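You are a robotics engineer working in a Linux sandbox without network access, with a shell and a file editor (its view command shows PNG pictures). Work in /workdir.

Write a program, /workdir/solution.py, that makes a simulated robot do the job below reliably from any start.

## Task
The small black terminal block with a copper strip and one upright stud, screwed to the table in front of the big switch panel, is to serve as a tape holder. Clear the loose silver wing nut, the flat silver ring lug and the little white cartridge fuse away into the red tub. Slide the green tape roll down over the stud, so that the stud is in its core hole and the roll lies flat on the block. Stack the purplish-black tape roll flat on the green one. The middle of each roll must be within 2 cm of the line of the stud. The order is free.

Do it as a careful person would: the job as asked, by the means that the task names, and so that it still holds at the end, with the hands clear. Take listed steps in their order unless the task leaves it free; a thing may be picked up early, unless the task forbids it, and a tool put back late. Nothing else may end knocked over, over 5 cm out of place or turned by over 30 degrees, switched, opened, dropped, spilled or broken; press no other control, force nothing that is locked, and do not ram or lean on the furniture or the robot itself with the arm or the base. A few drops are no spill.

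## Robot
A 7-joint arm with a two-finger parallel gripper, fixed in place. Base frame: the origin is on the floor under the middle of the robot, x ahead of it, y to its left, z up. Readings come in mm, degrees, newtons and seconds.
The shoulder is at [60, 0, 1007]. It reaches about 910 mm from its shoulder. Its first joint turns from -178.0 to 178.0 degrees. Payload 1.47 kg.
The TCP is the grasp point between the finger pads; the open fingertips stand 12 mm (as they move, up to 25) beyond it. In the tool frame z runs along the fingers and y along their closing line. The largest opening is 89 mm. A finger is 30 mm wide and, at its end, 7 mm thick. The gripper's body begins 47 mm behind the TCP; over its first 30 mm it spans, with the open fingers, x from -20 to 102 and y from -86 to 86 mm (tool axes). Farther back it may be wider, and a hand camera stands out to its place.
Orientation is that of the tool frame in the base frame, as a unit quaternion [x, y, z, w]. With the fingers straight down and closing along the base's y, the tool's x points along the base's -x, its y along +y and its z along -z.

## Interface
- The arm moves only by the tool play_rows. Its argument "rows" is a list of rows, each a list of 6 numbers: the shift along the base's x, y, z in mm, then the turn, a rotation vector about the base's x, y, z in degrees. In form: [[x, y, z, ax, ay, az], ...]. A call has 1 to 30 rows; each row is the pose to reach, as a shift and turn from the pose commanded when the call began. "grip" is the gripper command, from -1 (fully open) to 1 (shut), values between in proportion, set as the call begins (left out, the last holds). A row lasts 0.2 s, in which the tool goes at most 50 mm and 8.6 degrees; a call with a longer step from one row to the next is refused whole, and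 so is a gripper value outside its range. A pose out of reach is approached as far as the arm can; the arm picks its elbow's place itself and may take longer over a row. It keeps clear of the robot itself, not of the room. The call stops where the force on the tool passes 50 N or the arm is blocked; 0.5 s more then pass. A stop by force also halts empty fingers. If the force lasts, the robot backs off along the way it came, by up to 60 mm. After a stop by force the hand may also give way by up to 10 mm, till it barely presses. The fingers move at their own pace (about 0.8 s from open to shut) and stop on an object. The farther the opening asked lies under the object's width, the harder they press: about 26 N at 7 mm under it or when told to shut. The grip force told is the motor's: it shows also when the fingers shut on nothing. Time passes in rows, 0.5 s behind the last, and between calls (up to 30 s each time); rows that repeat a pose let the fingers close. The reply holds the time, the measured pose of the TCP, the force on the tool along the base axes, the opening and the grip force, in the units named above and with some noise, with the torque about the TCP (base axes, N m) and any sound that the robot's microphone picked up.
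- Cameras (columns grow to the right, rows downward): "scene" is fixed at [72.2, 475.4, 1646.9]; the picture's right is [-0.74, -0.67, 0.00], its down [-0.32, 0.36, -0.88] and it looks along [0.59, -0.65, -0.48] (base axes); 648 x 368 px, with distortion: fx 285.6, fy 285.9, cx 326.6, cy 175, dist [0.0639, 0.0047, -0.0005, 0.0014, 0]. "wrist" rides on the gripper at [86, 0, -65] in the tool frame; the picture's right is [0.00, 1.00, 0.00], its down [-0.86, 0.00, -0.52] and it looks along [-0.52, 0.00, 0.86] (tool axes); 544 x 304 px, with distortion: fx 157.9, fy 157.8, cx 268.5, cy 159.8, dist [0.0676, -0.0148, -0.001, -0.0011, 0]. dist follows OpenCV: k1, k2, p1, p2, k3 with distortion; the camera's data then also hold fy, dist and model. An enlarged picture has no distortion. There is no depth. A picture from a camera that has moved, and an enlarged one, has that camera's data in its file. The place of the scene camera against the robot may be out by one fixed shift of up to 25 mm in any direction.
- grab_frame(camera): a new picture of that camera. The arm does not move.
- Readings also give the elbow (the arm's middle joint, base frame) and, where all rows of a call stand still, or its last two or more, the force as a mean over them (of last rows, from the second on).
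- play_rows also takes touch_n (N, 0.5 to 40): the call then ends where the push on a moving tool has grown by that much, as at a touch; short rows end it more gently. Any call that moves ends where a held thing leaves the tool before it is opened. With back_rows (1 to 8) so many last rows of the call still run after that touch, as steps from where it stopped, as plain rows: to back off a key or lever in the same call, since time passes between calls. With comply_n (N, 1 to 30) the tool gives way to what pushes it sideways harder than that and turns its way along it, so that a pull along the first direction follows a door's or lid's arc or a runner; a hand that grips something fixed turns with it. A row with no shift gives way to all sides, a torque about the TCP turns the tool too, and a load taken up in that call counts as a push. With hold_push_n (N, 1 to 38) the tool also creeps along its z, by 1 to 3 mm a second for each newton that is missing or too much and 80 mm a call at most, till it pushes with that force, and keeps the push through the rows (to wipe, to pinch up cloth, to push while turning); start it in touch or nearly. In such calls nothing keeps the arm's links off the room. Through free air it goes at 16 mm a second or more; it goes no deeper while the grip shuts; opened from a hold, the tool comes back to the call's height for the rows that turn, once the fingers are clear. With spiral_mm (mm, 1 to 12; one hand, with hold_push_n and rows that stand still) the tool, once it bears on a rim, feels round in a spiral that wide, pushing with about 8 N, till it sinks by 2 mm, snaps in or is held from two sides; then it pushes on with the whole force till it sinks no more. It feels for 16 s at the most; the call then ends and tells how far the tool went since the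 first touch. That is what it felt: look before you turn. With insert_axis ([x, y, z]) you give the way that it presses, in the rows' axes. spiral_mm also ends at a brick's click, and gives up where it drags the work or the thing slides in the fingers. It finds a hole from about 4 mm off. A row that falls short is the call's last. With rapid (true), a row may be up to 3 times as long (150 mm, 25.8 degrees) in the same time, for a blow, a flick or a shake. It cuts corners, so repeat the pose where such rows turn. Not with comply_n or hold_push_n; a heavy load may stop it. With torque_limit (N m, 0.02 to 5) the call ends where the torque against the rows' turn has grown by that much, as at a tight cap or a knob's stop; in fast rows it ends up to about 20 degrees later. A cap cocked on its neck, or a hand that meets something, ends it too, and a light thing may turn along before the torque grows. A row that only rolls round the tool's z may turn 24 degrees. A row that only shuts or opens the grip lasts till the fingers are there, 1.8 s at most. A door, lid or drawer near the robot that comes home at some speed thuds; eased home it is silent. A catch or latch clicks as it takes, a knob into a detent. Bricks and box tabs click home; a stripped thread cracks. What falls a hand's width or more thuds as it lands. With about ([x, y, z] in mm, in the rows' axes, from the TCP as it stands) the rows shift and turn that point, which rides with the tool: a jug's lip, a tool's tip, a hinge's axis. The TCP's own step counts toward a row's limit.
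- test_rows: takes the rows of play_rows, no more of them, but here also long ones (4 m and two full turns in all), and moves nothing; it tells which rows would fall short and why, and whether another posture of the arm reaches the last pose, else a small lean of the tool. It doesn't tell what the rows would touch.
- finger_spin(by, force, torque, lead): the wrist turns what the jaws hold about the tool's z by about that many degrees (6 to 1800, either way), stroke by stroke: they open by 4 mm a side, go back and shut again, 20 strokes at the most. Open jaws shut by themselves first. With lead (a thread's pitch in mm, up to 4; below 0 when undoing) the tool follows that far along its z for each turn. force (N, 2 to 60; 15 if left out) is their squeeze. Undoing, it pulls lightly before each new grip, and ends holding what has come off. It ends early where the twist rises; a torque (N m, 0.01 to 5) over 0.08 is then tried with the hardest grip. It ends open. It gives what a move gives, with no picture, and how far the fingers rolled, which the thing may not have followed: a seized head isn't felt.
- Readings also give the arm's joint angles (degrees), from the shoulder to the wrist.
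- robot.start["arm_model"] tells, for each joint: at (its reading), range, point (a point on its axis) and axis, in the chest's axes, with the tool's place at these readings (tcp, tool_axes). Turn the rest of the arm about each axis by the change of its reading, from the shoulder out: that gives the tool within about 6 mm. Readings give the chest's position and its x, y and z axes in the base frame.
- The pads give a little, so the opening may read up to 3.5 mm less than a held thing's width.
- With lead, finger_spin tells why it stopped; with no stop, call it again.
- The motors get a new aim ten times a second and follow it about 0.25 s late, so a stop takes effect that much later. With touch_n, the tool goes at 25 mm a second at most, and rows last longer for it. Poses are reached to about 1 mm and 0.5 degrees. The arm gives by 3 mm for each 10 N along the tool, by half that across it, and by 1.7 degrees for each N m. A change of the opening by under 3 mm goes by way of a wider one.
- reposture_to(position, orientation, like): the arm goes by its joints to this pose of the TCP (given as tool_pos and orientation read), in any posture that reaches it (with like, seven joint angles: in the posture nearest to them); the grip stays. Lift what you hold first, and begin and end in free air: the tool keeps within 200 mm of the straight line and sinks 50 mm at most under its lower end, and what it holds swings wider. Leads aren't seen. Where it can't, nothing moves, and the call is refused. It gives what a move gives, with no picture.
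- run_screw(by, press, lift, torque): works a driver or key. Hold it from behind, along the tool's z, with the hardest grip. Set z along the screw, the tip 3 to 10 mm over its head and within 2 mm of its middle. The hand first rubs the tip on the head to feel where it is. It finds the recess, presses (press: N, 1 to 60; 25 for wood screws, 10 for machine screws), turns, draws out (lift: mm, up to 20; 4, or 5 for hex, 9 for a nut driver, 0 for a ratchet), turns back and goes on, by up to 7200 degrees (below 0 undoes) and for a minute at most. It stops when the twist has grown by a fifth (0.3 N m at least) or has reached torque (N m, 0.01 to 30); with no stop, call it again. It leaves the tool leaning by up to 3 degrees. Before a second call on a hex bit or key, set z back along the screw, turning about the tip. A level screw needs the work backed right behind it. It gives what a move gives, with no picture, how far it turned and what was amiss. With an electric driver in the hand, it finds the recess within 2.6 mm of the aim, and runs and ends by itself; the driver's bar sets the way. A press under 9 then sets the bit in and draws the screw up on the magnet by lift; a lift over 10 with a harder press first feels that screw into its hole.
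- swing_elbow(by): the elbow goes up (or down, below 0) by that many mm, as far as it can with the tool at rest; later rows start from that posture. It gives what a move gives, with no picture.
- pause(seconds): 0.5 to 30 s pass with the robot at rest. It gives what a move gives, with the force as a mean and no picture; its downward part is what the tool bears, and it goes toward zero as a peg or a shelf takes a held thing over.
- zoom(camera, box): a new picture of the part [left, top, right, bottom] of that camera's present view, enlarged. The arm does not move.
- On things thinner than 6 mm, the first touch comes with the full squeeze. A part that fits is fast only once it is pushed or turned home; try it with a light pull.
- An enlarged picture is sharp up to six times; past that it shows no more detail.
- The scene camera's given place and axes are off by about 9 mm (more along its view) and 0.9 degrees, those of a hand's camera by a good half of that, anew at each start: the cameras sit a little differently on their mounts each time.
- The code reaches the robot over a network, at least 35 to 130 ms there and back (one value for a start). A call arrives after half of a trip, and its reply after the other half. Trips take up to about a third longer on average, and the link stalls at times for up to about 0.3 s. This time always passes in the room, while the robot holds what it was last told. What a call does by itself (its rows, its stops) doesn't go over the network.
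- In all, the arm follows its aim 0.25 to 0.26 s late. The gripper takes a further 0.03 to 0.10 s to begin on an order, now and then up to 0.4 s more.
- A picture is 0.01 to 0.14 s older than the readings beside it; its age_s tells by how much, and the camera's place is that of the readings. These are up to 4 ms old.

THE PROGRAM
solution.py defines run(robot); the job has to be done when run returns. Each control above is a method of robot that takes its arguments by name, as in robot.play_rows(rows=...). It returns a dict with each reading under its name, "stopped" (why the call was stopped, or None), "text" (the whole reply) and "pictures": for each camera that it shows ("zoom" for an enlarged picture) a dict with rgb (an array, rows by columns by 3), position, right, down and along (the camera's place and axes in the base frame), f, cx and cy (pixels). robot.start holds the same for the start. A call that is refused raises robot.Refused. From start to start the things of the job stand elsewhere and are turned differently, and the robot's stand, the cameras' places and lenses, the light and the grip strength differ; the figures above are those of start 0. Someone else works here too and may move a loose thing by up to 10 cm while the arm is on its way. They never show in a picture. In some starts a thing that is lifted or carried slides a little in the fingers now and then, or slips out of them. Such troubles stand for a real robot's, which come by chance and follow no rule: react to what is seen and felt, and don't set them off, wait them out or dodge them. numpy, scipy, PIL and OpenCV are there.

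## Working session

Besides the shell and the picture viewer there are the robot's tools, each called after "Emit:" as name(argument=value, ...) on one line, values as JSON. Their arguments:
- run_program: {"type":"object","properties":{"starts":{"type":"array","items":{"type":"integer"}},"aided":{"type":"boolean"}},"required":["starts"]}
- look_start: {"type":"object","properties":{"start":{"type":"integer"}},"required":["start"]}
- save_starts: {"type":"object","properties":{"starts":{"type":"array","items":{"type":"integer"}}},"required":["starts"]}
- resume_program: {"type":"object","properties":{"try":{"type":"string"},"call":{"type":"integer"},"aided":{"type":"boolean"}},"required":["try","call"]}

Start 0 reads:
t: 0.0
tool_pos: [317.5, -288.9, 1248.7]
orientation: [0.0, 1.0, 0.0, 0.0]
force: [-0.6, -1.0, -0.3]
torque: [-0.01, 0.01, -0.06]
gripper_width: 89.0
grip_force: 0.0
joint angles: [-7.4, -8.7, -34.6, 76.6, -5.3, 110.6, 136.5]
elbow: [51.8, -26.8, 1302.8]
chest position: [0.2, 0.1, 1007.1]
chest axes: [[1.0, -0.0002, 0.0], [0.0002, 1.0, 0.0], [0.0, 0.0, 1.0]]
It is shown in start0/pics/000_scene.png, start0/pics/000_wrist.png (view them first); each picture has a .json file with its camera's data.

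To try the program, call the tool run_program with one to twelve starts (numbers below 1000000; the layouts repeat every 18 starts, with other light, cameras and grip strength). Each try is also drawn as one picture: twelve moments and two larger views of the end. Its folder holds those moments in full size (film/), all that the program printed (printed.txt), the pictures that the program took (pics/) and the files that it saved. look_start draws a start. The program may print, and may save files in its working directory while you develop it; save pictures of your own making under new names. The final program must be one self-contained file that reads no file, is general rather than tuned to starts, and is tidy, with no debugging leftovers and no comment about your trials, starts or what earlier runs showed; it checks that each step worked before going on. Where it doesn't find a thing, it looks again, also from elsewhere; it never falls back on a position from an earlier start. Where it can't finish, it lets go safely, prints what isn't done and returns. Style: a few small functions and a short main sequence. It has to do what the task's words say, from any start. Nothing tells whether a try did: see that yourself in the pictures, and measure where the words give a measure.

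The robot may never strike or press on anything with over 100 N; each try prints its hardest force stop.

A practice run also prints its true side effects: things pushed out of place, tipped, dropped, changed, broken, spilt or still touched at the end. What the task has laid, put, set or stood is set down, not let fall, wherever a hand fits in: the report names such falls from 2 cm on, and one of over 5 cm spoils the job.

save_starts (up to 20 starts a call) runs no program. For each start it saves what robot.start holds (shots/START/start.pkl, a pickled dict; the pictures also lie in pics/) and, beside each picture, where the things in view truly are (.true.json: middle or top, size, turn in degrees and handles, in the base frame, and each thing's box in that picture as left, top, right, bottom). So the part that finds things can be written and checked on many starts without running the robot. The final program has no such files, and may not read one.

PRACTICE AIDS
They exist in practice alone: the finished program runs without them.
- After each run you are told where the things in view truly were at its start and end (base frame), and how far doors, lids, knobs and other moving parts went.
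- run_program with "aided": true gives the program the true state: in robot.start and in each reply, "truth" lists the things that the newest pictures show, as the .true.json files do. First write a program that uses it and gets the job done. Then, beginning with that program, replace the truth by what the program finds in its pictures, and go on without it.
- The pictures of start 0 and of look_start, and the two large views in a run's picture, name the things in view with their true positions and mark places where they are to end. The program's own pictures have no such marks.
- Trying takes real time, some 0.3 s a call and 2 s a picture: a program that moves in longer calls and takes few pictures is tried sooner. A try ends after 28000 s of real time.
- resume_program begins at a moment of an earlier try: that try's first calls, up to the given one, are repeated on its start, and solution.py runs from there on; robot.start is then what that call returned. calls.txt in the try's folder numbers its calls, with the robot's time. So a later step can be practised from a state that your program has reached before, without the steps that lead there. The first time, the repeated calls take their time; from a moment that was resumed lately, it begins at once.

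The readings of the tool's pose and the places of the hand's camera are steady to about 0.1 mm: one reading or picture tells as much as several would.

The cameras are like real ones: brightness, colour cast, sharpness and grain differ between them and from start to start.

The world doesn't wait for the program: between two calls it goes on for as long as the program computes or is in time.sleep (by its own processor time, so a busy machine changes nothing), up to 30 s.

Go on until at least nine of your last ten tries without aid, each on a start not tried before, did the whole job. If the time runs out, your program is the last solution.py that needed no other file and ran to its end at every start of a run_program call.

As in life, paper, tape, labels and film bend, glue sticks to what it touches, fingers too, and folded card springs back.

```bash
cd /workdir; ls -laR . | head -50; cat start0/pics/*.json; nproc; python3 -c "import cv2, numpy, scipy; print(cv2.__version__, numpy.__version__, scipy.__version__)"; pip list 2>/dev/null
```

```text
.:
total 16
drwxr-xr-x  4 agent agent 4096 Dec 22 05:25 .
drwxr-xr-x 22 root  root  4096 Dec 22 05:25 ..
drwxr-xr-x  2 agent agent 4096 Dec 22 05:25 pics
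drwxr-xr-x  3 agent agent 4096 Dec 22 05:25 start0

./pics:
total 8
drwxr-xr-x 2 agent agent 4096 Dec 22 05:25 .
drwxr-xr-x 4 agent agent 4096 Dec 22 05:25 ..

./start0:
total 12
drwxr-xr-x 3 agent agent 4096 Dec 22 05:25 .
drwxr-xr-x 4 agent agent 4096 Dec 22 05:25 ..
drwxr-xr-x 2 agent agent 4096 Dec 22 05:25 pics

./start0/pics:
total 624
drwxr-xr-x 2 agent agent   4096 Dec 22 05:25 .
drwxr-xr-x 3 agent agent   4096 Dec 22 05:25 ..
-rw-r--r-- 1 agent agent    273 Jan  1  1970 000_scene.json
-rw-r--r-- 1 agent agent 386473 Jan  1  1970 000_scene.png
-rw-r--r-- 1 agent agent    273 Jan  1  1970 000_wrist.json
-rw-r--r-- 1 agent agent 233207 Jan  1  1970 000_wrist.png
{"position": [72.2, 475.4, 1646.9], "right": [-0.7423, -0.6701, 0.0], "down": [-0.3215, 0.3561, -0.8774], "along": [0.588, -0.6513, -0.4798], "f": 285.6, "cx": 326.6, "cy": 175.0, "fy": 285.9, "dist": [0.0639, 0.0047, -0.0005, 0.0014, 0], "model": "radial", "age_s": 0.105}{"position": [232.8, -288.7, 1313.7], "right": [0.0001, 1.0, 0.0015], "down": [0.8555, -0.0009, 0.5178], "along": [0.5178, 0.0012, -0.8555], "f": 157.9, "cx": 268.5, "cy": 159.8, "fy": 157.8, "dist": [0.0676, -0.0148, -0.001, -0.0011, 0], "model": "radial", "age_s": 0.055}2
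4.12.0 2.3.5 1.16.1
```

View /workdir/start0/pics/000_scene.png

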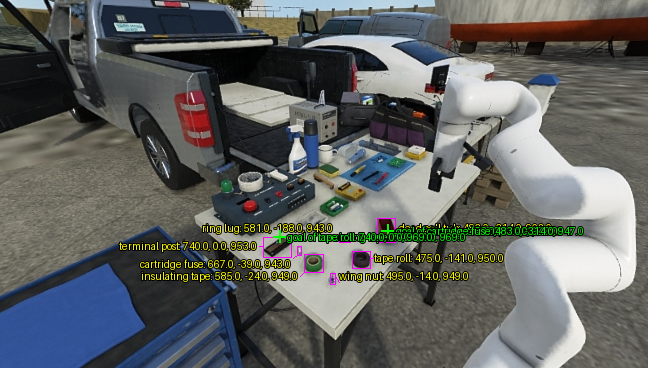

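View /workdir/start0/pics/000_wrist.png

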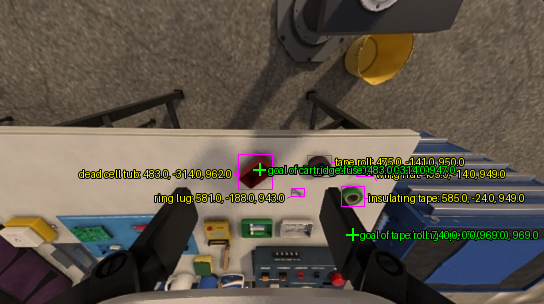

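Emit:
save_starts(starts=[0,1,2,3,4,5,6,7,8,9,10,11,12,13,14,15,16,17])

```text
shots/0: start.pkl, pics/000_scene.true.json, pics/000_wrist.true.json
shots/1: start.pkl, pics/000_scene.true.json, pics/000_wrist.true.json
shots/2: start.pkl, pics/000_scene.true.json, pics/000_wrist.true.json
shots/3: start.pkl, pics/000_scene.true.json, pics/000_wrist.true.json
shots/4: start.pkl, pics/000_scene.true.json, pics/000_wrist.true.json
shots/5: start.pkl, pics/000_scene.true.json, pics/000_wrist.true.json
shots/6: start.pkl, pics/000_scene.true.json, pics/000_wrist.true.json
shots/7: start.pkl, pics/000_scene.true.json, pics/000_wrist.true.json
shots/8: start.pkl, pics/000_scene.true.json, pics/000_wrist.true.json
shots/9: start.pkl, pics/000_scene.true.json, pics/000_wrist.true.json
shots/10: start.pkl, pics/000_scene.true.json, pics/000_wrist.true.json
shots/11: start.pkl, pics/000_scene.true.json, pics/000_wrist.true.json
shots/12: start.pkl, pics/000_scene.true.json, pics/000_wrist.true.json
shots/13: start.pkl, pics/000_scene.true.json, pics/000_wrist.true.json
shots/14: start.pkl, pics/000_scene.true.json, pics/000_wrist.true.json
shots/15: start.pkl, pics/000_scene.true.json, pics/000_wrist.true.json
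shots/16: start.pkl, pics/000_scene.true.json, pics/000_wrist.true.json
shots/17: start.pkl, pics/000_scene.true.json, pics/000_wrist.true.json
```

```bash
cd /workdir; ls -R shots/0; cat shots/0/pics/*.true.json; python3 -c "
import pickle
s=pickle.load(open('shots/0/start.pkl','rb'))
for k,v in s.items():
    if k=='pictures':
        for c,p in v.items():
            print(c,{a:(b if a!='rgb' else b.shape) for a,b in p.items()})
    else: print(k,':',v)
"
```

```text
shots/0:
pics
start.pkl

shots/0/pics:
000_scene.json
000_scene.png
000_scene.true.json
000_wrist.json
000_wrist.png
000_wrist.true.json
{"time_s": 0.0, "things": [{"name": "wing nut", "centre": [495.0, -14.0, 949.0], "size": [42.0, 16.0, 18.0], "yaw": 114.0, "tilt": 0, "foot_top_z": [940.0, 958.0], "box": [330, 273, 335, 284]}, {"name": "dead cell tub", "centre": [483.0, -314.0, 962.0], "size": [50.0, 85.0, 45.0], "yaw": 42.0, "tilt": 0, "foot_top_z": [940.0, 985.0], "box": [377, 218, 395, 242]}, {"name": "ring lug", "centre": [581.0, -188.0, 943.0], "size": [45.0, 18.0, 6.0], "yaw": 60.0, "tilt": 0, "foot_top_z": [940.0, 946.0], "box": [339, 237, 350, 242]}, {"name": "cartridge fuse", "centre": [667.0, -39.0, 943.0], "size": [40.0, 7.0, 7.0], "yaw": -35.0, "tilt": 0, "foot_top_z": [940.0, 947.0], "box": [297, 246, 301, 255]}, {"name": "insulating tape", "centre": [585.0, -24.0, 949.0], "size": [62.0, 62.0, 19.0], "yaw": -33.0, "tilt": 0, "foot_top_z": [940.0, 959.0], "box": [304, 254, 323, 272]}, {"name": "terminal post", "centre": [740.0, 0.0, 953.0], "size": [90.0, 50.0, 26.0], "yaw": -90.0, "tilt": 0, "foot_top_z": [940.0, 966.0], "box": [263, 237, 291, 257]}, {"name": "tape roll", "centre": [475.0, -141.0, 950.0], "size": [60.0, 57.0, 20.0], "yaw": -77.0, "tilt": 0, "foot_top_z": [940.0, 960.0], "box":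 [352, 251, 370, 268]}]}{"time_s": 0.0, "things": [{"name": "wing nut", "centre": [495.0, -14.0, 949.0], "size": [42.0, 16.0, 18.0], "yaw": 114.0, "tilt": 0, "foot_top_z": [940.0, 958.0], "box": [356, 169, 372, 176]}, {"name": "dead cell tub", "centre": [483.0, -314.0, 962.0], "size": [50.0, 85.0, 45.0], "yaw": 42.0, "tilt": 0, "foot_top_z": [940.0, 985.0], "box": [238, 154, 272, 189]}, {"name": "ring lug", "centre": [581.0, -188.0, 943.0], "size": [45.0, 18.0, 6.0], "yaw": 60.0, "tilt": 0, "foot_top_z": [940.0, 946.0], "box": [291, 188, 304, 196]}, {"name": "cartridge fuse", "centre": [667.0, -39.0, 943.0], "size": [40.0, 7.0, 7.0], "yaw": -35.0, "tilt": 0, "foot_top_z": [940.0, 947.0]}, {"name": "insulating tape", "centre": [585.0, -24.0, 949.0], "size": [62.0, 62.0, 19.0], "yaw": -33.0, "tilt": 0, "foot_top_z": [940.0, 959.0], "box": [341, 186, 364, 206]}, {"name": "terminal post", "centre": [740.0, 0.0, 953.0], "size": [90.0, 50.0, 26.0], "yaw": -90.0, "tilt": 0, "foot_top_z": [940.0, 966.0]}, {"name": "tape roll", "centre": [475.0, -141.0, 950.0], "size": [60.0, 57.0, 20.0], "yaw": -77.0, "tilt": 0, "foot_top_z": [940.0, 960.0], "box": [307, 155, 331, 177]}]}stopped : None
text : t: 0.0
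tool_pos: [317.5, -288.9, 1248.7]
orientation: [0.0, 1.0, 0.0, 0.0]
force: [-0.6, -1.0, -0.3]
torque: [-0.01, 0.01, -0.06]
gripper_width: 89.0
grip_force: 0.0
joint angles: [-7.4, -8.7, -34.6, 76.6, -5.3, 110.6, 136.5]
elbow: [51.8, -26.8, 1302.8]
chest position: [0.2, 0.1, 1007.1]
chest axes: [[1.0, -0.0002, 0.0], [0.0002, 1.0, 0.0], [0.0, 0.0, 1.0]]
t : 0.0
tool_pos : [317.5, -288.9, 1248.7]
orientation : [0.0, 1.0, 0.0, 0.0]
force : [-0.6, -1.0, -0.3]
torque : [-0.01, 0.01, -0.06]
gripper_width : 89.0
grip_force : 0.0
joint angles : [-7.4, -8.7, -34.6, 76.6, -5.3, 110.6, 136.5]
elbow : [51.8, -26.8, 1302.8]
chest position : [0.2, 0.1, 1007.1]
chest axes : [[1.0, -0.0002, 0.0], [0.0002, 1.0, 0.0], [0.0, 0.0, 1.0]]
scene {'position': array([  72.2,  475.4, 1646.9]), 'right': array([-0.7423, -0.6701,  0.    ]), 'down': array([-0.3215,  0.3561, -0.8774]), 'along': array([ 0.588 , -0.6513, -0.4798]), 'f': 285.6, 'cx': 326.6, 'cy': 175.0, 'fy': 285.9, 'dist': array([ 0.0639,  0.0047, -0.0005,  0.0014,  0.    ]), 'model': 'radial', 'age_s': 0.105, 'rgb': (368, 648, 3)}
wrist {'position': array([ 232.8, -288.7, 1313.7]), 'right': array([1.0e-04, 1.0e+00, 1.5e-03]), 'down': array([ 0.8555, -0.0009,  0.5178]), 'along': array([ 0.5178,  0.0012, -0.8555]), 'f': 157.9, 'cx': 268.5, 'cy': 159.8, 'fy': 157.8, 'dist': array([ 0.0676, -0.0148, -0.001 , -0.0011,  0.    ]), 'model': 'radial', 'age_s': 0.055, 'rgb': (304, 544, 3)}
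arm_model : {'at': [-7.37, -8.72, -34.59, 76.56, -5.26, 110.59, 136.51], 'range': [[-175.0, 175.0], [-116.0, 118.0], [-175.0, 175.0], [-3.0, 181.0], [-175.0, 175.0], [-95.0, 178.0], [-175.0, 175.0]], 'point': [[60.0, 0.0, 0.0], [60.0, 0.0, 0.0], [15.9, 5.7, 289.6], [54.5, -29.3, 296.2], [262.5, -236.6, 488.7], [262.5, -236.6, 488.7], [317.7, -288.8, 391.7]], 'axis': [[0.0, 0.0, 1.0], [0.1282, 0.9917, 0.0], [-0.1504, 0.0194, 0.9884], [0.662, 0.7445, 0.0861], [0.6792, -0.6445, 0.3513], [0.6883, 0.7255, 0.0003], [-0.0001, 0.0005, -1.0]], 'slides': [False, False, False, False, False, False, False], 'tcp': [317.6, -288.8, 241.9], 'tool_axes': [[-1.0, 0.0001, 0.0001], [0.0001, 1.0, 0.0005], [-0.0001, 0.0005, -1.0]]}
```

```bash
cd /workdir; cat > tab.py <<'E'
import pickle,json,sys,numpy as np
for i in range(18):
    s=pickle.load(open(f'shots/{i}/start.pkl','rb'))
    print('---',i,s['tool_pos'],s['orientation'],s['joint angles'],s['chest position'], 'scene',s['pictures']['scene']['position'],s['pictures']['scene']['f'],s['pictures']['wrist']['f'],s['pictures']['wrist']['rgb'].shape,s['pictures']['scene']['rgb'].shape)
    for t in sorted(json.load(open(f'shots/{i}/pics/000_scene.true.json'))['things'],key=lambda t:t['name']):
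        print('   ',t['name'].ljust(16),t['centre'],t['size'],t['yaw'],t['tilt'],t['foot_top_z'])
E
python3 tab.py
python3 -c "
import cv2,numpy as np
for k in range(3):
    ims=[cv2.imread(f'shots/{i}/pics/000_scene.png') for i in range(6*k,6*k+6)]
    ims=[cv2.resize(i,(648,368)) for i in ims]
    cv2.imwrite(f'/tmp/sc{k}.png',np.vstack([np.hstack(ims[j:j+2]) for j in (0,2,4)]))
ims=[cv2.resize(cv2.imread(f'shots/{i}/pics/000_wrist.png'),(544,304)) for i in range(18)]
cv2.imwrite(f'/tmp/wr.png',np.vstack([np.hstack(ims[j:j+3]) for j in range(0,18,3)]))
"
```

```text
--- 0 [317.5, -288.9, 1248.7] [0.0, 1.0, 0.0, 0.0] [-7.4, -8.7, -34.6, 76.6, -5.3, 110.6, 136.5] [0.2, 0.1, 1007.1] scene [  72.2  475.4 1646.9] 285.6 157.9 (304, 544, 3) (368, 648, 3)
    cartridge fuse   [667.0, -39.0, 943.0] [40.0, 7.0, 7.0] -35.0 0 [940.0, 947.0]
    dead cell tub    [483.0, -314.0, 962.0] [50.0, 85.0, 45.0] 42.0 0 [940.0, 985.0]
    insulating tape  [585.0, -24.0, 949.0] [62.0, 62.0, 19.0] -33.0 0 [940.0, 959.0]
    ring lug         [581.0, -188.0, 943.0] [45.0, 18.0, 6.0] 60.0 0 [940.0, 946.0]
    tape roll        [475.0, -141.0, 950.0] [60.0, 57.0, 20.0] -77.0 0 [940.0, 960.0]
    terminal post    [740.0, 0.0, 953.0] [90.0, 50.0, 26.0] -90.0 0 [940.0, 966.0]
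    wing nut         [495.0, -14.0, 949.0] [42.0, 16.0, 18.0] 114.0 0 [940.0, 958.0]
--- 1 [388.8, 43.9, 1260.6] [0.001, 1.0, 0.0, 0.001] [99.0, -37.5, -45.1, 80.5, -31.4, 123.7, -138.2] [-0.1, -0.2, 1007.0] scene [  71.6  638.6 1636.1] 300.0 157.9 (304, 544, 3) (368, 648, 3)
    cartridge fuse   [756.0, -32.0, 943.0] [40.0, 7.0, 7.0] 153.0 0 [940.0, 947.0]
    dead cell tub    [441.0, -275.0, 962.0] [50.0, 85.0, 45.0] 160.0 0 [940.0, 985.0]
    insulating tape  [578.0, 32.0, 949.0] [62.0, 62.0, 19.0] 90.0 0 [940.0, 959.0]
    ring lug         [616.0, -80.0, 943.0] [45.0, 18.0, 6.0] 134.0 0 [940.0, 946.0]
    tape roll        [455.0, -165.0, 950.0] [60.0, 57.0, 20.0] 166.0 0 [940.0, 960.0]
    terminal post    [740.0, 50.0, 953.0] [90.0, 50.0, 26.0] -90.0 0 [940.0, 966.0]
    wing nut         [513.0, -12.0, 949.0] [42.0, 16.0, 18.0] -8.0 0 [940.0, 958.0]
--- 2 [87.5, 308.2, 1291.9] [0.0, 1.0, 0.0, 0.0] [84.5, -15.4, 0.2, 76.1, 0.1, 119.3, -95.3] [0.0, -0.1, 1007.1] scene [  67.9  643.1 1632.5] 234.1 157.9 (304, 544, 3) (368, 648, 3)
    cartridge fuse   [392.0, 613.0, 943.0] [40.0, 7.0, 7.0] -150.0 0 [940.0, 947.0]
    dead cell tub    [478.0, 68.0, 962.0] [50.0, 85.0, 45.0] 80.0 0 [940.0, 985.0]
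    insulating tape  [298.0, 422.0, 949.0] [62.0, 62.0, 19.0] -43.0 0 [940.0, 959.0]
    ring lug         [394.0, 185.0, 943.0] [45.0, 18.0, 6.0] 119.0 0 [940.0, 946.0]
    tape roll        [159.0, 354.0, 950.0] [60.0, 57.0, 20.0] 84.0 0 [940.0, 960.0]
    terminal post    [382.0, 523.0, 953.0] [90.0, 50.0, 26.0] -45.0 0 [940.0, 966.0]
    wing nut         [560.0, 461.0, 949.0] [42.0, 16.0, 18.0] 111.0 0 [940.0, 958.0]
--- 3 [320.0, 21.2, 1243.4] [0.0, 1.0, 0.0, 0.001] [-81.2, -49.1, 31.7, 94.1, 29.7, 126.4, 139.5] [0.2, 0.0, 1007.0] scene [  70.1 -486.4 1636. ] 299.8 157.9 (304, 544, 3) (368, 648, 3)
    cartridge fuse   [725.0, 55.0, 943.0] [40.0, 7.0, 7.0] -107.0 0 [940.0, 947.0]
    dead cell tub    [387.0, -457.0, 962.0] [50.0, 85.0, 45.0] -149.0 0 [940.0, 985.0]
    insulating tape  [549.0, -16.0, 949.0] [62.0, 62.0, 19.0] -91.0 0 [940.0, 959.0]
    ring lug         [402.0, -52.0, 943.0] [45.0, 18.0, 6.0] -105.0 0 [940.0, 946.0]
    tape roll        [482.0, -139.0, 950.0] [60.0, 57.0, 20.0] 15.0 0 [940.0, 960.0]
    terminal post    [690.0, 0.0, 953.0] [90.0, 50.0, 26.0] -90.0 0 [940.0, 966.0]
    wing nut         [406.0, -347.0, 949.0] [42.0, 16.0, 18.0] 147.0 0 [940.0, 958.0]
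--- 4 [42.5, 317.6, 1269.6] [0.0, 1.0, 0.0, 0.0] [93.0, -17.2, 0.1, 82.3, 0.0, 114.8, -86.9] [-0.3, 0.0, 1006.9] scene [ 218.8  490.9 1628.3] 283.4 157.9 (304, 544, 3) (368, 648, 3)
    cartridge fuse   [456.0, 543.0, 943.0] [40.0, 7.0, 7.0] 16.0 0 [940.0, 947.0]
    dead cell tub    [555.0, 42.0, 962.0] [50.0, 85.0, 45.0] 112.0 0 [940.0, 985.0]
    insulating tape  [318.0, 491.0, 949.0] [62.0, 62.0, 19.0] -85.0 0 [940.0, 959.0]
    ring lug         [524.0, 571.0, 943.0] [45.0, 18.0, 6.0] 38.0 0 [940.0, 946.0]
    tape roll        [187.0, 433.0, 950.0] [60.0, 57.0, 20.0] 171.0 0 [940.0, 960.0]
    terminal post    [382.0, 594.0, 953.0] [90.0, 50.0, 26.0] -45.0 0 [940.0, 966.0]
    wing nut         [395.0, 394.0, 949.0] [42.0, 16.0, 18.0] 172.0 0 [940.0, 958.0]
--- 5 [316.5, -51.4, 1218.0] [0.0, 1.0, 0.0, 0.0] [-95.5, -52.4, 31.8, 100.7, 30.0, 123.2, 122.8] [0.1, 0.0, 1007.1] scene [ 397.3 -623.7 1637.9] 287.1 157.9 (304, 544, 3) (368, 648, 3)
    cartridge fuse   [650.0, -91.0, 943.0] [40.0, 7.0, 7.0] -84.0 0 [940.0, 947.0]
    dead cell tub    [409.0, -270.0, 962.0] [50.0, 85.0, 45.0] -179.0 0 [940.0, 985.0]
    insulating tape  [544.0, -16.0, 949.0] [62.0, 62.0, 19.0] -157.0 0 [940.0, 959.0]
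    ring lug         [480.0, -197.0, 943.0] [45.0, 18.0, 6.0] 138.0 0 [940.0, 946.0]
    tape roll        [411.0, 19.0, 950.0] [60.0, 57.0, 20.0] -53.0 0 [940.0, 960.0]
    terminal post    [690.0, 0.0, 953.0] [90.0, 50.0, 26.0] -90.0 0 [940.0, 966.0]
    wing nut         [514.0, -412.0, 949.0] [42.0, 16.0, 18.0] 157.0 0 [940.0, 958.0]
--- 6 [238.5, -310.5, 1253.2] [0.0, 1.0, 0.0, 0.0] [-59.0, -12.0, -0.8, 80.9, -0.2, 111.1, 120.1] [-0.1, 0.1, 1007.0] scene [  80.2 -644.8 1482.8] 252.6 157.9 (304, 544, 3) (368, 648, 3)
    dead cell tub    [572.0, -268.0, 962.0] [50.0, 85.0, 45.0] 176.0 0 [940.0, 985.0]
    insulating tape  [620.0, -80.0, 949.0] [62.0, 62.0, 19.0] -90.0 0 [940.0, 959.0]
    ring lug         [699.0, -92.0, 943.0] [45.0, 18.0, 6.0] 143.0 0 [940.0, 946.0]
    tape roll        [687.0, -267.0, 950.0] [60.0, 57.0, 20.0] 81.0 0 [940.0, 960.0]
    terminal post    [790.0, -50.0, 953.0] [90.0, 50.0, 26.0] -90.0 0 [940.0, 966.0]
    wing nut         [513.0, -413.0, 949.0] [42.0, 16.0, 18.0] -27.0 0 [940.0, 958.0]
--- 7 [375.4, 111.9, 1198.7] [0.0, 1.0, 0.0, 0.0] [74.4, -29.7, -34.7, 99.0, -17.0, 105.5, -141.3] [0.1, -0.0, 1006.9] scene [ 247.  -628.2 1490.2] 288.9 157.9 (304, 544, 3) (368, 648, 3)
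    cartridge fuse   [746.0, -129.0, 943.0] [40.0, 7.0, 7.0] 126.0 0 [940.0, 947.0]
    dead cell tub    [540.0, -248.0, 962.0] [50.0, 85.0, 45.0] -41.0 0 [940.0, 985.0]
    insulating tape  [667.0, -78.0, 949.0] [62.0, 62.0, 19.0] -21.0 0 [940.0, 959.0]
    ring lug         [519.0, -59.0, 943.0] [45.0, 18.0, 6.0] 146.0 0 [940.0, 946.0]
    tape roll        [500.0, -141.0, 950.0] [60.0, 57.0, 20.0] -85.0 0 [940.0, 960.0]
    terminal post    [790.0, -50.0, 953.0] [90.0, 50.0, 26.0] -90.0 0 [940.0, 966.0]
    wing nut         [625.0, -371.0, 949.0] [42.0, 16.0, 18.0] -24.0 0 [940.0, 958.0]
--- 8 [311.8, -72.9, 1240.5] [0.0, 1.0, 0.0, 0.0] [-93.6, -45.7, 31.4, 95.5, 26.4, 122.8, 124.5] [-0.0, -0.0, 1007.0] scene [  56.6 -621.4 1481.3] 271.8 157.9 (304, 544, 3) (368, 648, 3)
    cartridge fuse   [646.0, -36.0, 943.0] [40.0, 7.0, 7.0] 162.0 0 [940.0, 947.0]
    dead cell tub    [438.0, -493.0, 962.0] [50.0, 85.0, 45.0] -95.0 0 [940.0, 985.0]
    insulating tape  [571.0, -41.0, 949.0] [62.0, 62.0, 19.0] -66.0 0 [940.0, 959.0]
    ring lug         [423.0, -270.0, 943.0] [45.0, 18.0, 6.0] 108.0 0 [940.0, 946.0]
    tape roll        [470.0, -108.0, 950.0] [60.0, 57.0, 20.0] 119.0 0 [940.0, 960.0]
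    terminal post    [740.0, 0.0, 953.0] [90.0, 50.0, 26.0] -90.0 0 [940.0, 966.0]
    wing nut         [462.0, -415.0, 949.0] [42.0, 16.0, 18.0] -34.0 0 [940.0, 958.0]
--- 9 [371.6, -163.8, 1197.6] [0.0, 1.0, 0.0, 0.0] [-37.1, -19.0, 6.8, 97.5, 2.3, 101.3, 149.9] [-0.0, -0.1, 1007.1] scene [  54.5 -624.2 1477.7] 245.2 157.9 (304, 544, 3) (368, 648, 3)
    AA cell          [717.0, -270.0, 951.0] [50.0, 14.0, 14.0] -90.0 0 [944.0, 958.0]
    cartridge fuse   [655.0, -89.0, 943.0] [40.0, 7.0, 7.0] -154.0 0 [940.0, 947.0]
    dead cell tub    [535.0, -495.0, 962.0] [50.0, 85.0, 45.0] -160.0 0 [940.0, 985.0]
    insulating tape  [607.0, 38.0, 949.0] [62.0, 62.0, 19.0] -23.0 0 [940.0, 959.0]
    machine screw    [724.0, -146.0, 948.0] [28.0, 9.0, 9.0] -92.0 2 [943.0, 953.0]
    ring lug         [437.0, -245.0, 943.0] [45.0, 18.0, 6.0] 175.0 0 [940.0, 946.0]
    screw tray       [740.0, -130.0, 951.0] [110.0, 80.0, 22.0] -90.0 0 [940.0, 962.0]
    tape roll        [531.0, -105.0, 950.0] [60.0, 57.0, 20.0] 88.0 0 [940.0, 960.0]
    terminal post    [740.0, 50.0, 953.0] [90.0, 50.0, 26.0] -90.0 0 [940.0, 966.0]
    wing nut         [511.0, -200.0, 949.0] [42.0, 16.0, 18.0] -149.0 0 [940.0, 958.0]
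--- 10 [320.2, 11.2, 1284.4] [0.0, 1.0, 0.0, 0.0] [95.3, -44.3, -32.5, 81.6, -31.2, 133.4, -131.9] [0.1, 0.1, 1007.0] scene [ 207.1 -617.6 1490.5] 242.1 157.9 (304, 544, 3) (368, 648, 3)
    cartridge fuse   [467.0, 403.0, 943.0] [40.0, 7.0, 7.0] 153.0 0 [940.0, 947.0]
    dead cell tub    [618.0, -46.0, 962.0] [50.0, 85.0, 45.0] -122.0 0 [940.0, 985.0]
    insulating tape  [385.0, 328.0, 949.0] [62.0, 62.0, 19.0] 168.0 0 [940.0, 959.0]
    ring lug         [407.0, 96.0, 943.0] [45.0, 18.0, 6.0] -177.0 0 [940.0, 946.0]
    tape roll        [619.0, 165.0, 950.0] [60.0, 57.0, 20.0] -135.0 0 [940.0, 960.0]
    terminal post    [488.0, 488.0, 953.0] [90.0, 50.0, 26.0] -45.0 0 [940.0, 966.0]
    wing nut         [502.0, 347.0, 949.0] [42.0, 16.0, 18.0] -52.0 0 [940.0, 958.0]
--- 11 [393.8, -243.2, 1211.6] [0.0, 1.0, 0.0, 0.0] [-36.2, -6.0, 0.2, 82.6, 0.0, 103.4, 144.0] [0.1, 0.1, 1007.0] scene [ 243.1 -635.4 1478.9] 238.5 157.9 (304, 544, 3) (368, 648, 3)
    dead cell tub    [609.0, -379.0, 962.0] [50.0, 85.0, 45.0] 13.0 0 [940.0, 985.0]
    insulating tape  [633.0, -16.0, 949.0] [62.0, 62.0, 19.0] 149.0 0 [940.0, 959.0]
    ring lug         [481.0, -184.0, 943.0] [45.0, 18.0, 6.0] -3.0 0 [940.0, 946.0]
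    tape roll        [561.0, -208.0, 950.0] [60.0, 57.0, 20.0] -9.0 0 [940.0, 960.0]
    terminal post    [790.0, 0.0, 953.0] [90.0, 50.0, 26.0] -90.0 0 [940.0, 966.0]
    wing nut         [500.0, -352.0, 949.0] [42.0, 16.0, 18.0] -78.0 0 [940.0, 958.0]
--- 12 [412.3, 234.2, 1176.0] [0.0, 1.0, 0.0, 0.0] [35.5, -7.0, -1.7, 90.0, -0.2, 97.0, -146.2] [-0.2, -0.1, 1006.8] scene [ 243.  -632.4 1480.8] 242.7 157.9 (304, 544, 3) (368, 648, 3)
    dead cell tub    [542.0, -504.0, 962.0] [50.0, 85.0, 45.0] -30.0 0 [940.0, 985.0]
    insulating tape  [516.0, -47.0, 949.0] [62.0, 62.0, 19.0] 168.0 0 [940.0, 959.0]
    ring lug         [430.0, -58.0, 943.0] [45.0, 18.0, 6.0] 143.0 0 [940.0, 946.0]
    tape roll        [463.0, -164.0, 950.0] [60.0, 57.0, 20.0] 80.0 0 [940.0, 960.0]
    terminal post    [690.0, 0.0, 953.0] [90.0, 50.0, 26.0] -90.0 0 [940.0, 966.0]
    wing nut         [362.0, -99.0, 949.0] [42.0, 16.0, 18.0] 26.0 0 [940.0, 958.0]
--- 13 [310.6, -285.6, 1228.9] [0.0, 1.0, 0.0, 0.0] [-19.8, -11.9, -23.3, 84.2, -4.9, 106.7, 135.9] [0.4, 0.0, 1007.0] scene [ 204.8  482.3 1635.3] 211.1 157.9 (304, 544, 3) (368, 648, 3)
    cartridge fuse   [749.0, 13.0, 943.0] [40.0, 7.0, 7.0] 159.0 0 [940.0, 947.0]
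    dead cell tub    [570.0, -257.0, 962.0] [50.0, 85.0, 45.0] -169.0 0 [940.0, 985.0]
    insulating tape  [520.0, -30.0, 949.0] [62.0, 62.0, 19.0] -90.0 0 [940.0, 959.0]
    ring lug         [378.0, -267.0, 943.0] [45.0, 18.0, 6.0] -7.0 0 [940.0, 946.0]
    tape roll        [574.0, -141.0, 950.0] [60.0, 57.0, 20.0] -7.0 0 [940.0, 960.0]
    terminal post    [690.0, 0.0, 953.0] [90.0, 50.0, 26.0] -90.0 0 [940.0, 966.0]
    wing nut         [492.0, -454.0, 949.0] [42.0, 16.0, 18.0] -164.0 0 [940.0, 958.0]
--- 14 [126.3, 374.4, 1233.3] [0.0, 1.0, 0.0, 0.0] [79.2, -10.2, 0.6, 83.0, 0.1, 107.2, -100.1] [-0.1, 0.0, 1007.0] scene [ 380.8 -472.6 1647.4] 277.9 157.9 (304, 544, 3) (368, 648, 3)
    cartridge fuse   [489.0, 543.0, 943.0] [40.0, 7.0, 7.0] -144.0 0 [940.0, 947.0]
    dead cell tub    [388.0, 305.0, 962.0] [50.0, 85.0, 45.0] -105.0 0 [940.0, 985.0]
    insulating tape  [290.0, 368.0, 949.0] [62.0, 62.0, 19.0] 49.0 0 [940.0, 959.0]
    ring lug         [304.0, 510.0, 943.0] [45.0, 18.0, 6.0] 120.0 0 [940.0, 946.0]
    tape roll        [136.0, 301.0, 950.0] [60.0, 57.0, 20.0] -44.0 0 [940.0, 960.0]
    terminal post    [382.0, 523.0, 953.0] [90.0, 50.0, 26.0] -45.0 0 [940.0, 966.0]
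    wing nut         [434.0, 96.0, 949.0] [42.0, 16.0, 18.0] -70.0 0 [940.0, 958.0]
--- 15 [307.4, -91.7, 1264.2] [0.0, 1.0, 0.0, 0.0] [-93.2, -39.8, 31.2, 89.2, 23.6, 123.9, 125.5] [0.2, 0.1, 1007.1] scene [ 386.6 -627.3 1477.9] 198.7 157.9 (304, 544, 3) (368, 648, 3)
    cartridge fuse   [712.0, -81.0, 943.0] [40.0, 7.0, 7.0] -111.0 0 [940.0, 947.0]
    dead cell tub    [435.0, -523.0, 962.0] [50.0, 85.0, 45.0] -117.0 0 [940.0, 985.0]
    insulating tape  [542.0, -11.0, 949.0] [62.0, 62.0, 19.0] -35.0 0 [940.0, 959.0]
    ring lug         [421.0, -6.0, 943.0] [45.0, 18.0, 6.0] 14.0 0 [940.0, 946.0]
    tape roll        [521.0, -340.0, 950.0] [60.0, 57.0, 20.0] 41.0 0 [940.0, 960.0]
    terminal post    [690.0, 0.0, 953.0] [90.0, 50.0, 26.0] -90.0 0 [940.0, 966.0]
    wing nut         [400.0, -408.0, 949.0] [42.0, 16.0, 18.0] 171.0 0 [940.0, 958.0]
--- 16 [320.2, -16.6, 1291.1] [0.0, 1.0, 0.0, 0.001] [104.8, -49.4, -30.3, 77.4, -38.0, 141.4, -127.4] [0.2, -0.0, 1006.9] scene [ 223.  -621.5 1480.4] 236.6 157.9 (304, 544, 3) (368, 648, 3)
    cartridge fuse   [732.0, -31.0, 943.0] [40.0, 7.0, 7.0] -43.0 0 [940.0, 947.0]
    dead cell tub    [412.0, -423.0, 962.0] [50.0, 85.0, 45.0] -167.0 0 [940.0, 985.0]
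    insulating tape  [549.0, -13.0, 949.0] [62.0, 62.0, 19.0] -4.0 0 [940.0, 959.0]
    ring lug         [596.0, -366.0, 943.0] [45.0, 18.0, 6.0] -95.0 0 [940.0, 946.0]
    tape roll        [498.0, -225.0, 950.0] [60.0, 57.0, 20.0] -128.0 0 [940.0, 960.0]
    terminal post    [690.0, 0.0, 953.0] [90.0, 50.0, 26.0] -90.0 0 [940.0, 966.0]
    wing nut         [536.0, -101.0, 949.0] [42.0, 16.0, 18.0] -104.0 0 [940.0, 958.0]
--- 17 [319.7, -226.3, 1255.6] [0.0, 1.0, 0.0, 0.0] [-32.0, -14.4, -6.8, 82.6, -1.8, 111.7, 140.8] [-0.1, 0.0, 1007.1] scene [ 396.9 -499.7 1627.3] 281.2 157.9 (304, 544, 3) (368, 648, 3)
    cartridge fuse   [491.0, -365.0, 943.0] [40.0, 7.0, 7.0] -99.0 0 [940.0, 947.0]
    dead cell tub    [226.0, -612.0, 962.0] [50.0, 85.0, 45.0] -50.0 0 [940.0, 985.0]
    insulating tape  [372.0, -362.0, 949.0] [62.0, 62.0, 19.0] 180.0 0 [940.0, 959.0]
    ring lug         [503.0, -591.0, 943.0] [45.0, 18.0, 6.0] 148.0 0 [940.0, 946.0]
    tape roll        [108.0, -412.0, 950.0] [60.0, 57.0, 20.0] -137.0 0 [940.0, 960.0]
    terminal post    [523.0, -452.0, 953.0] [90.0, 50.0, 26.0] -135.0 0 [940.0, 966.0]
    wing nut         [426.0, -440.0, 949.0] [42.0, 16.0, 18.0] -63.0 0 [940.0, 958.0]
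```

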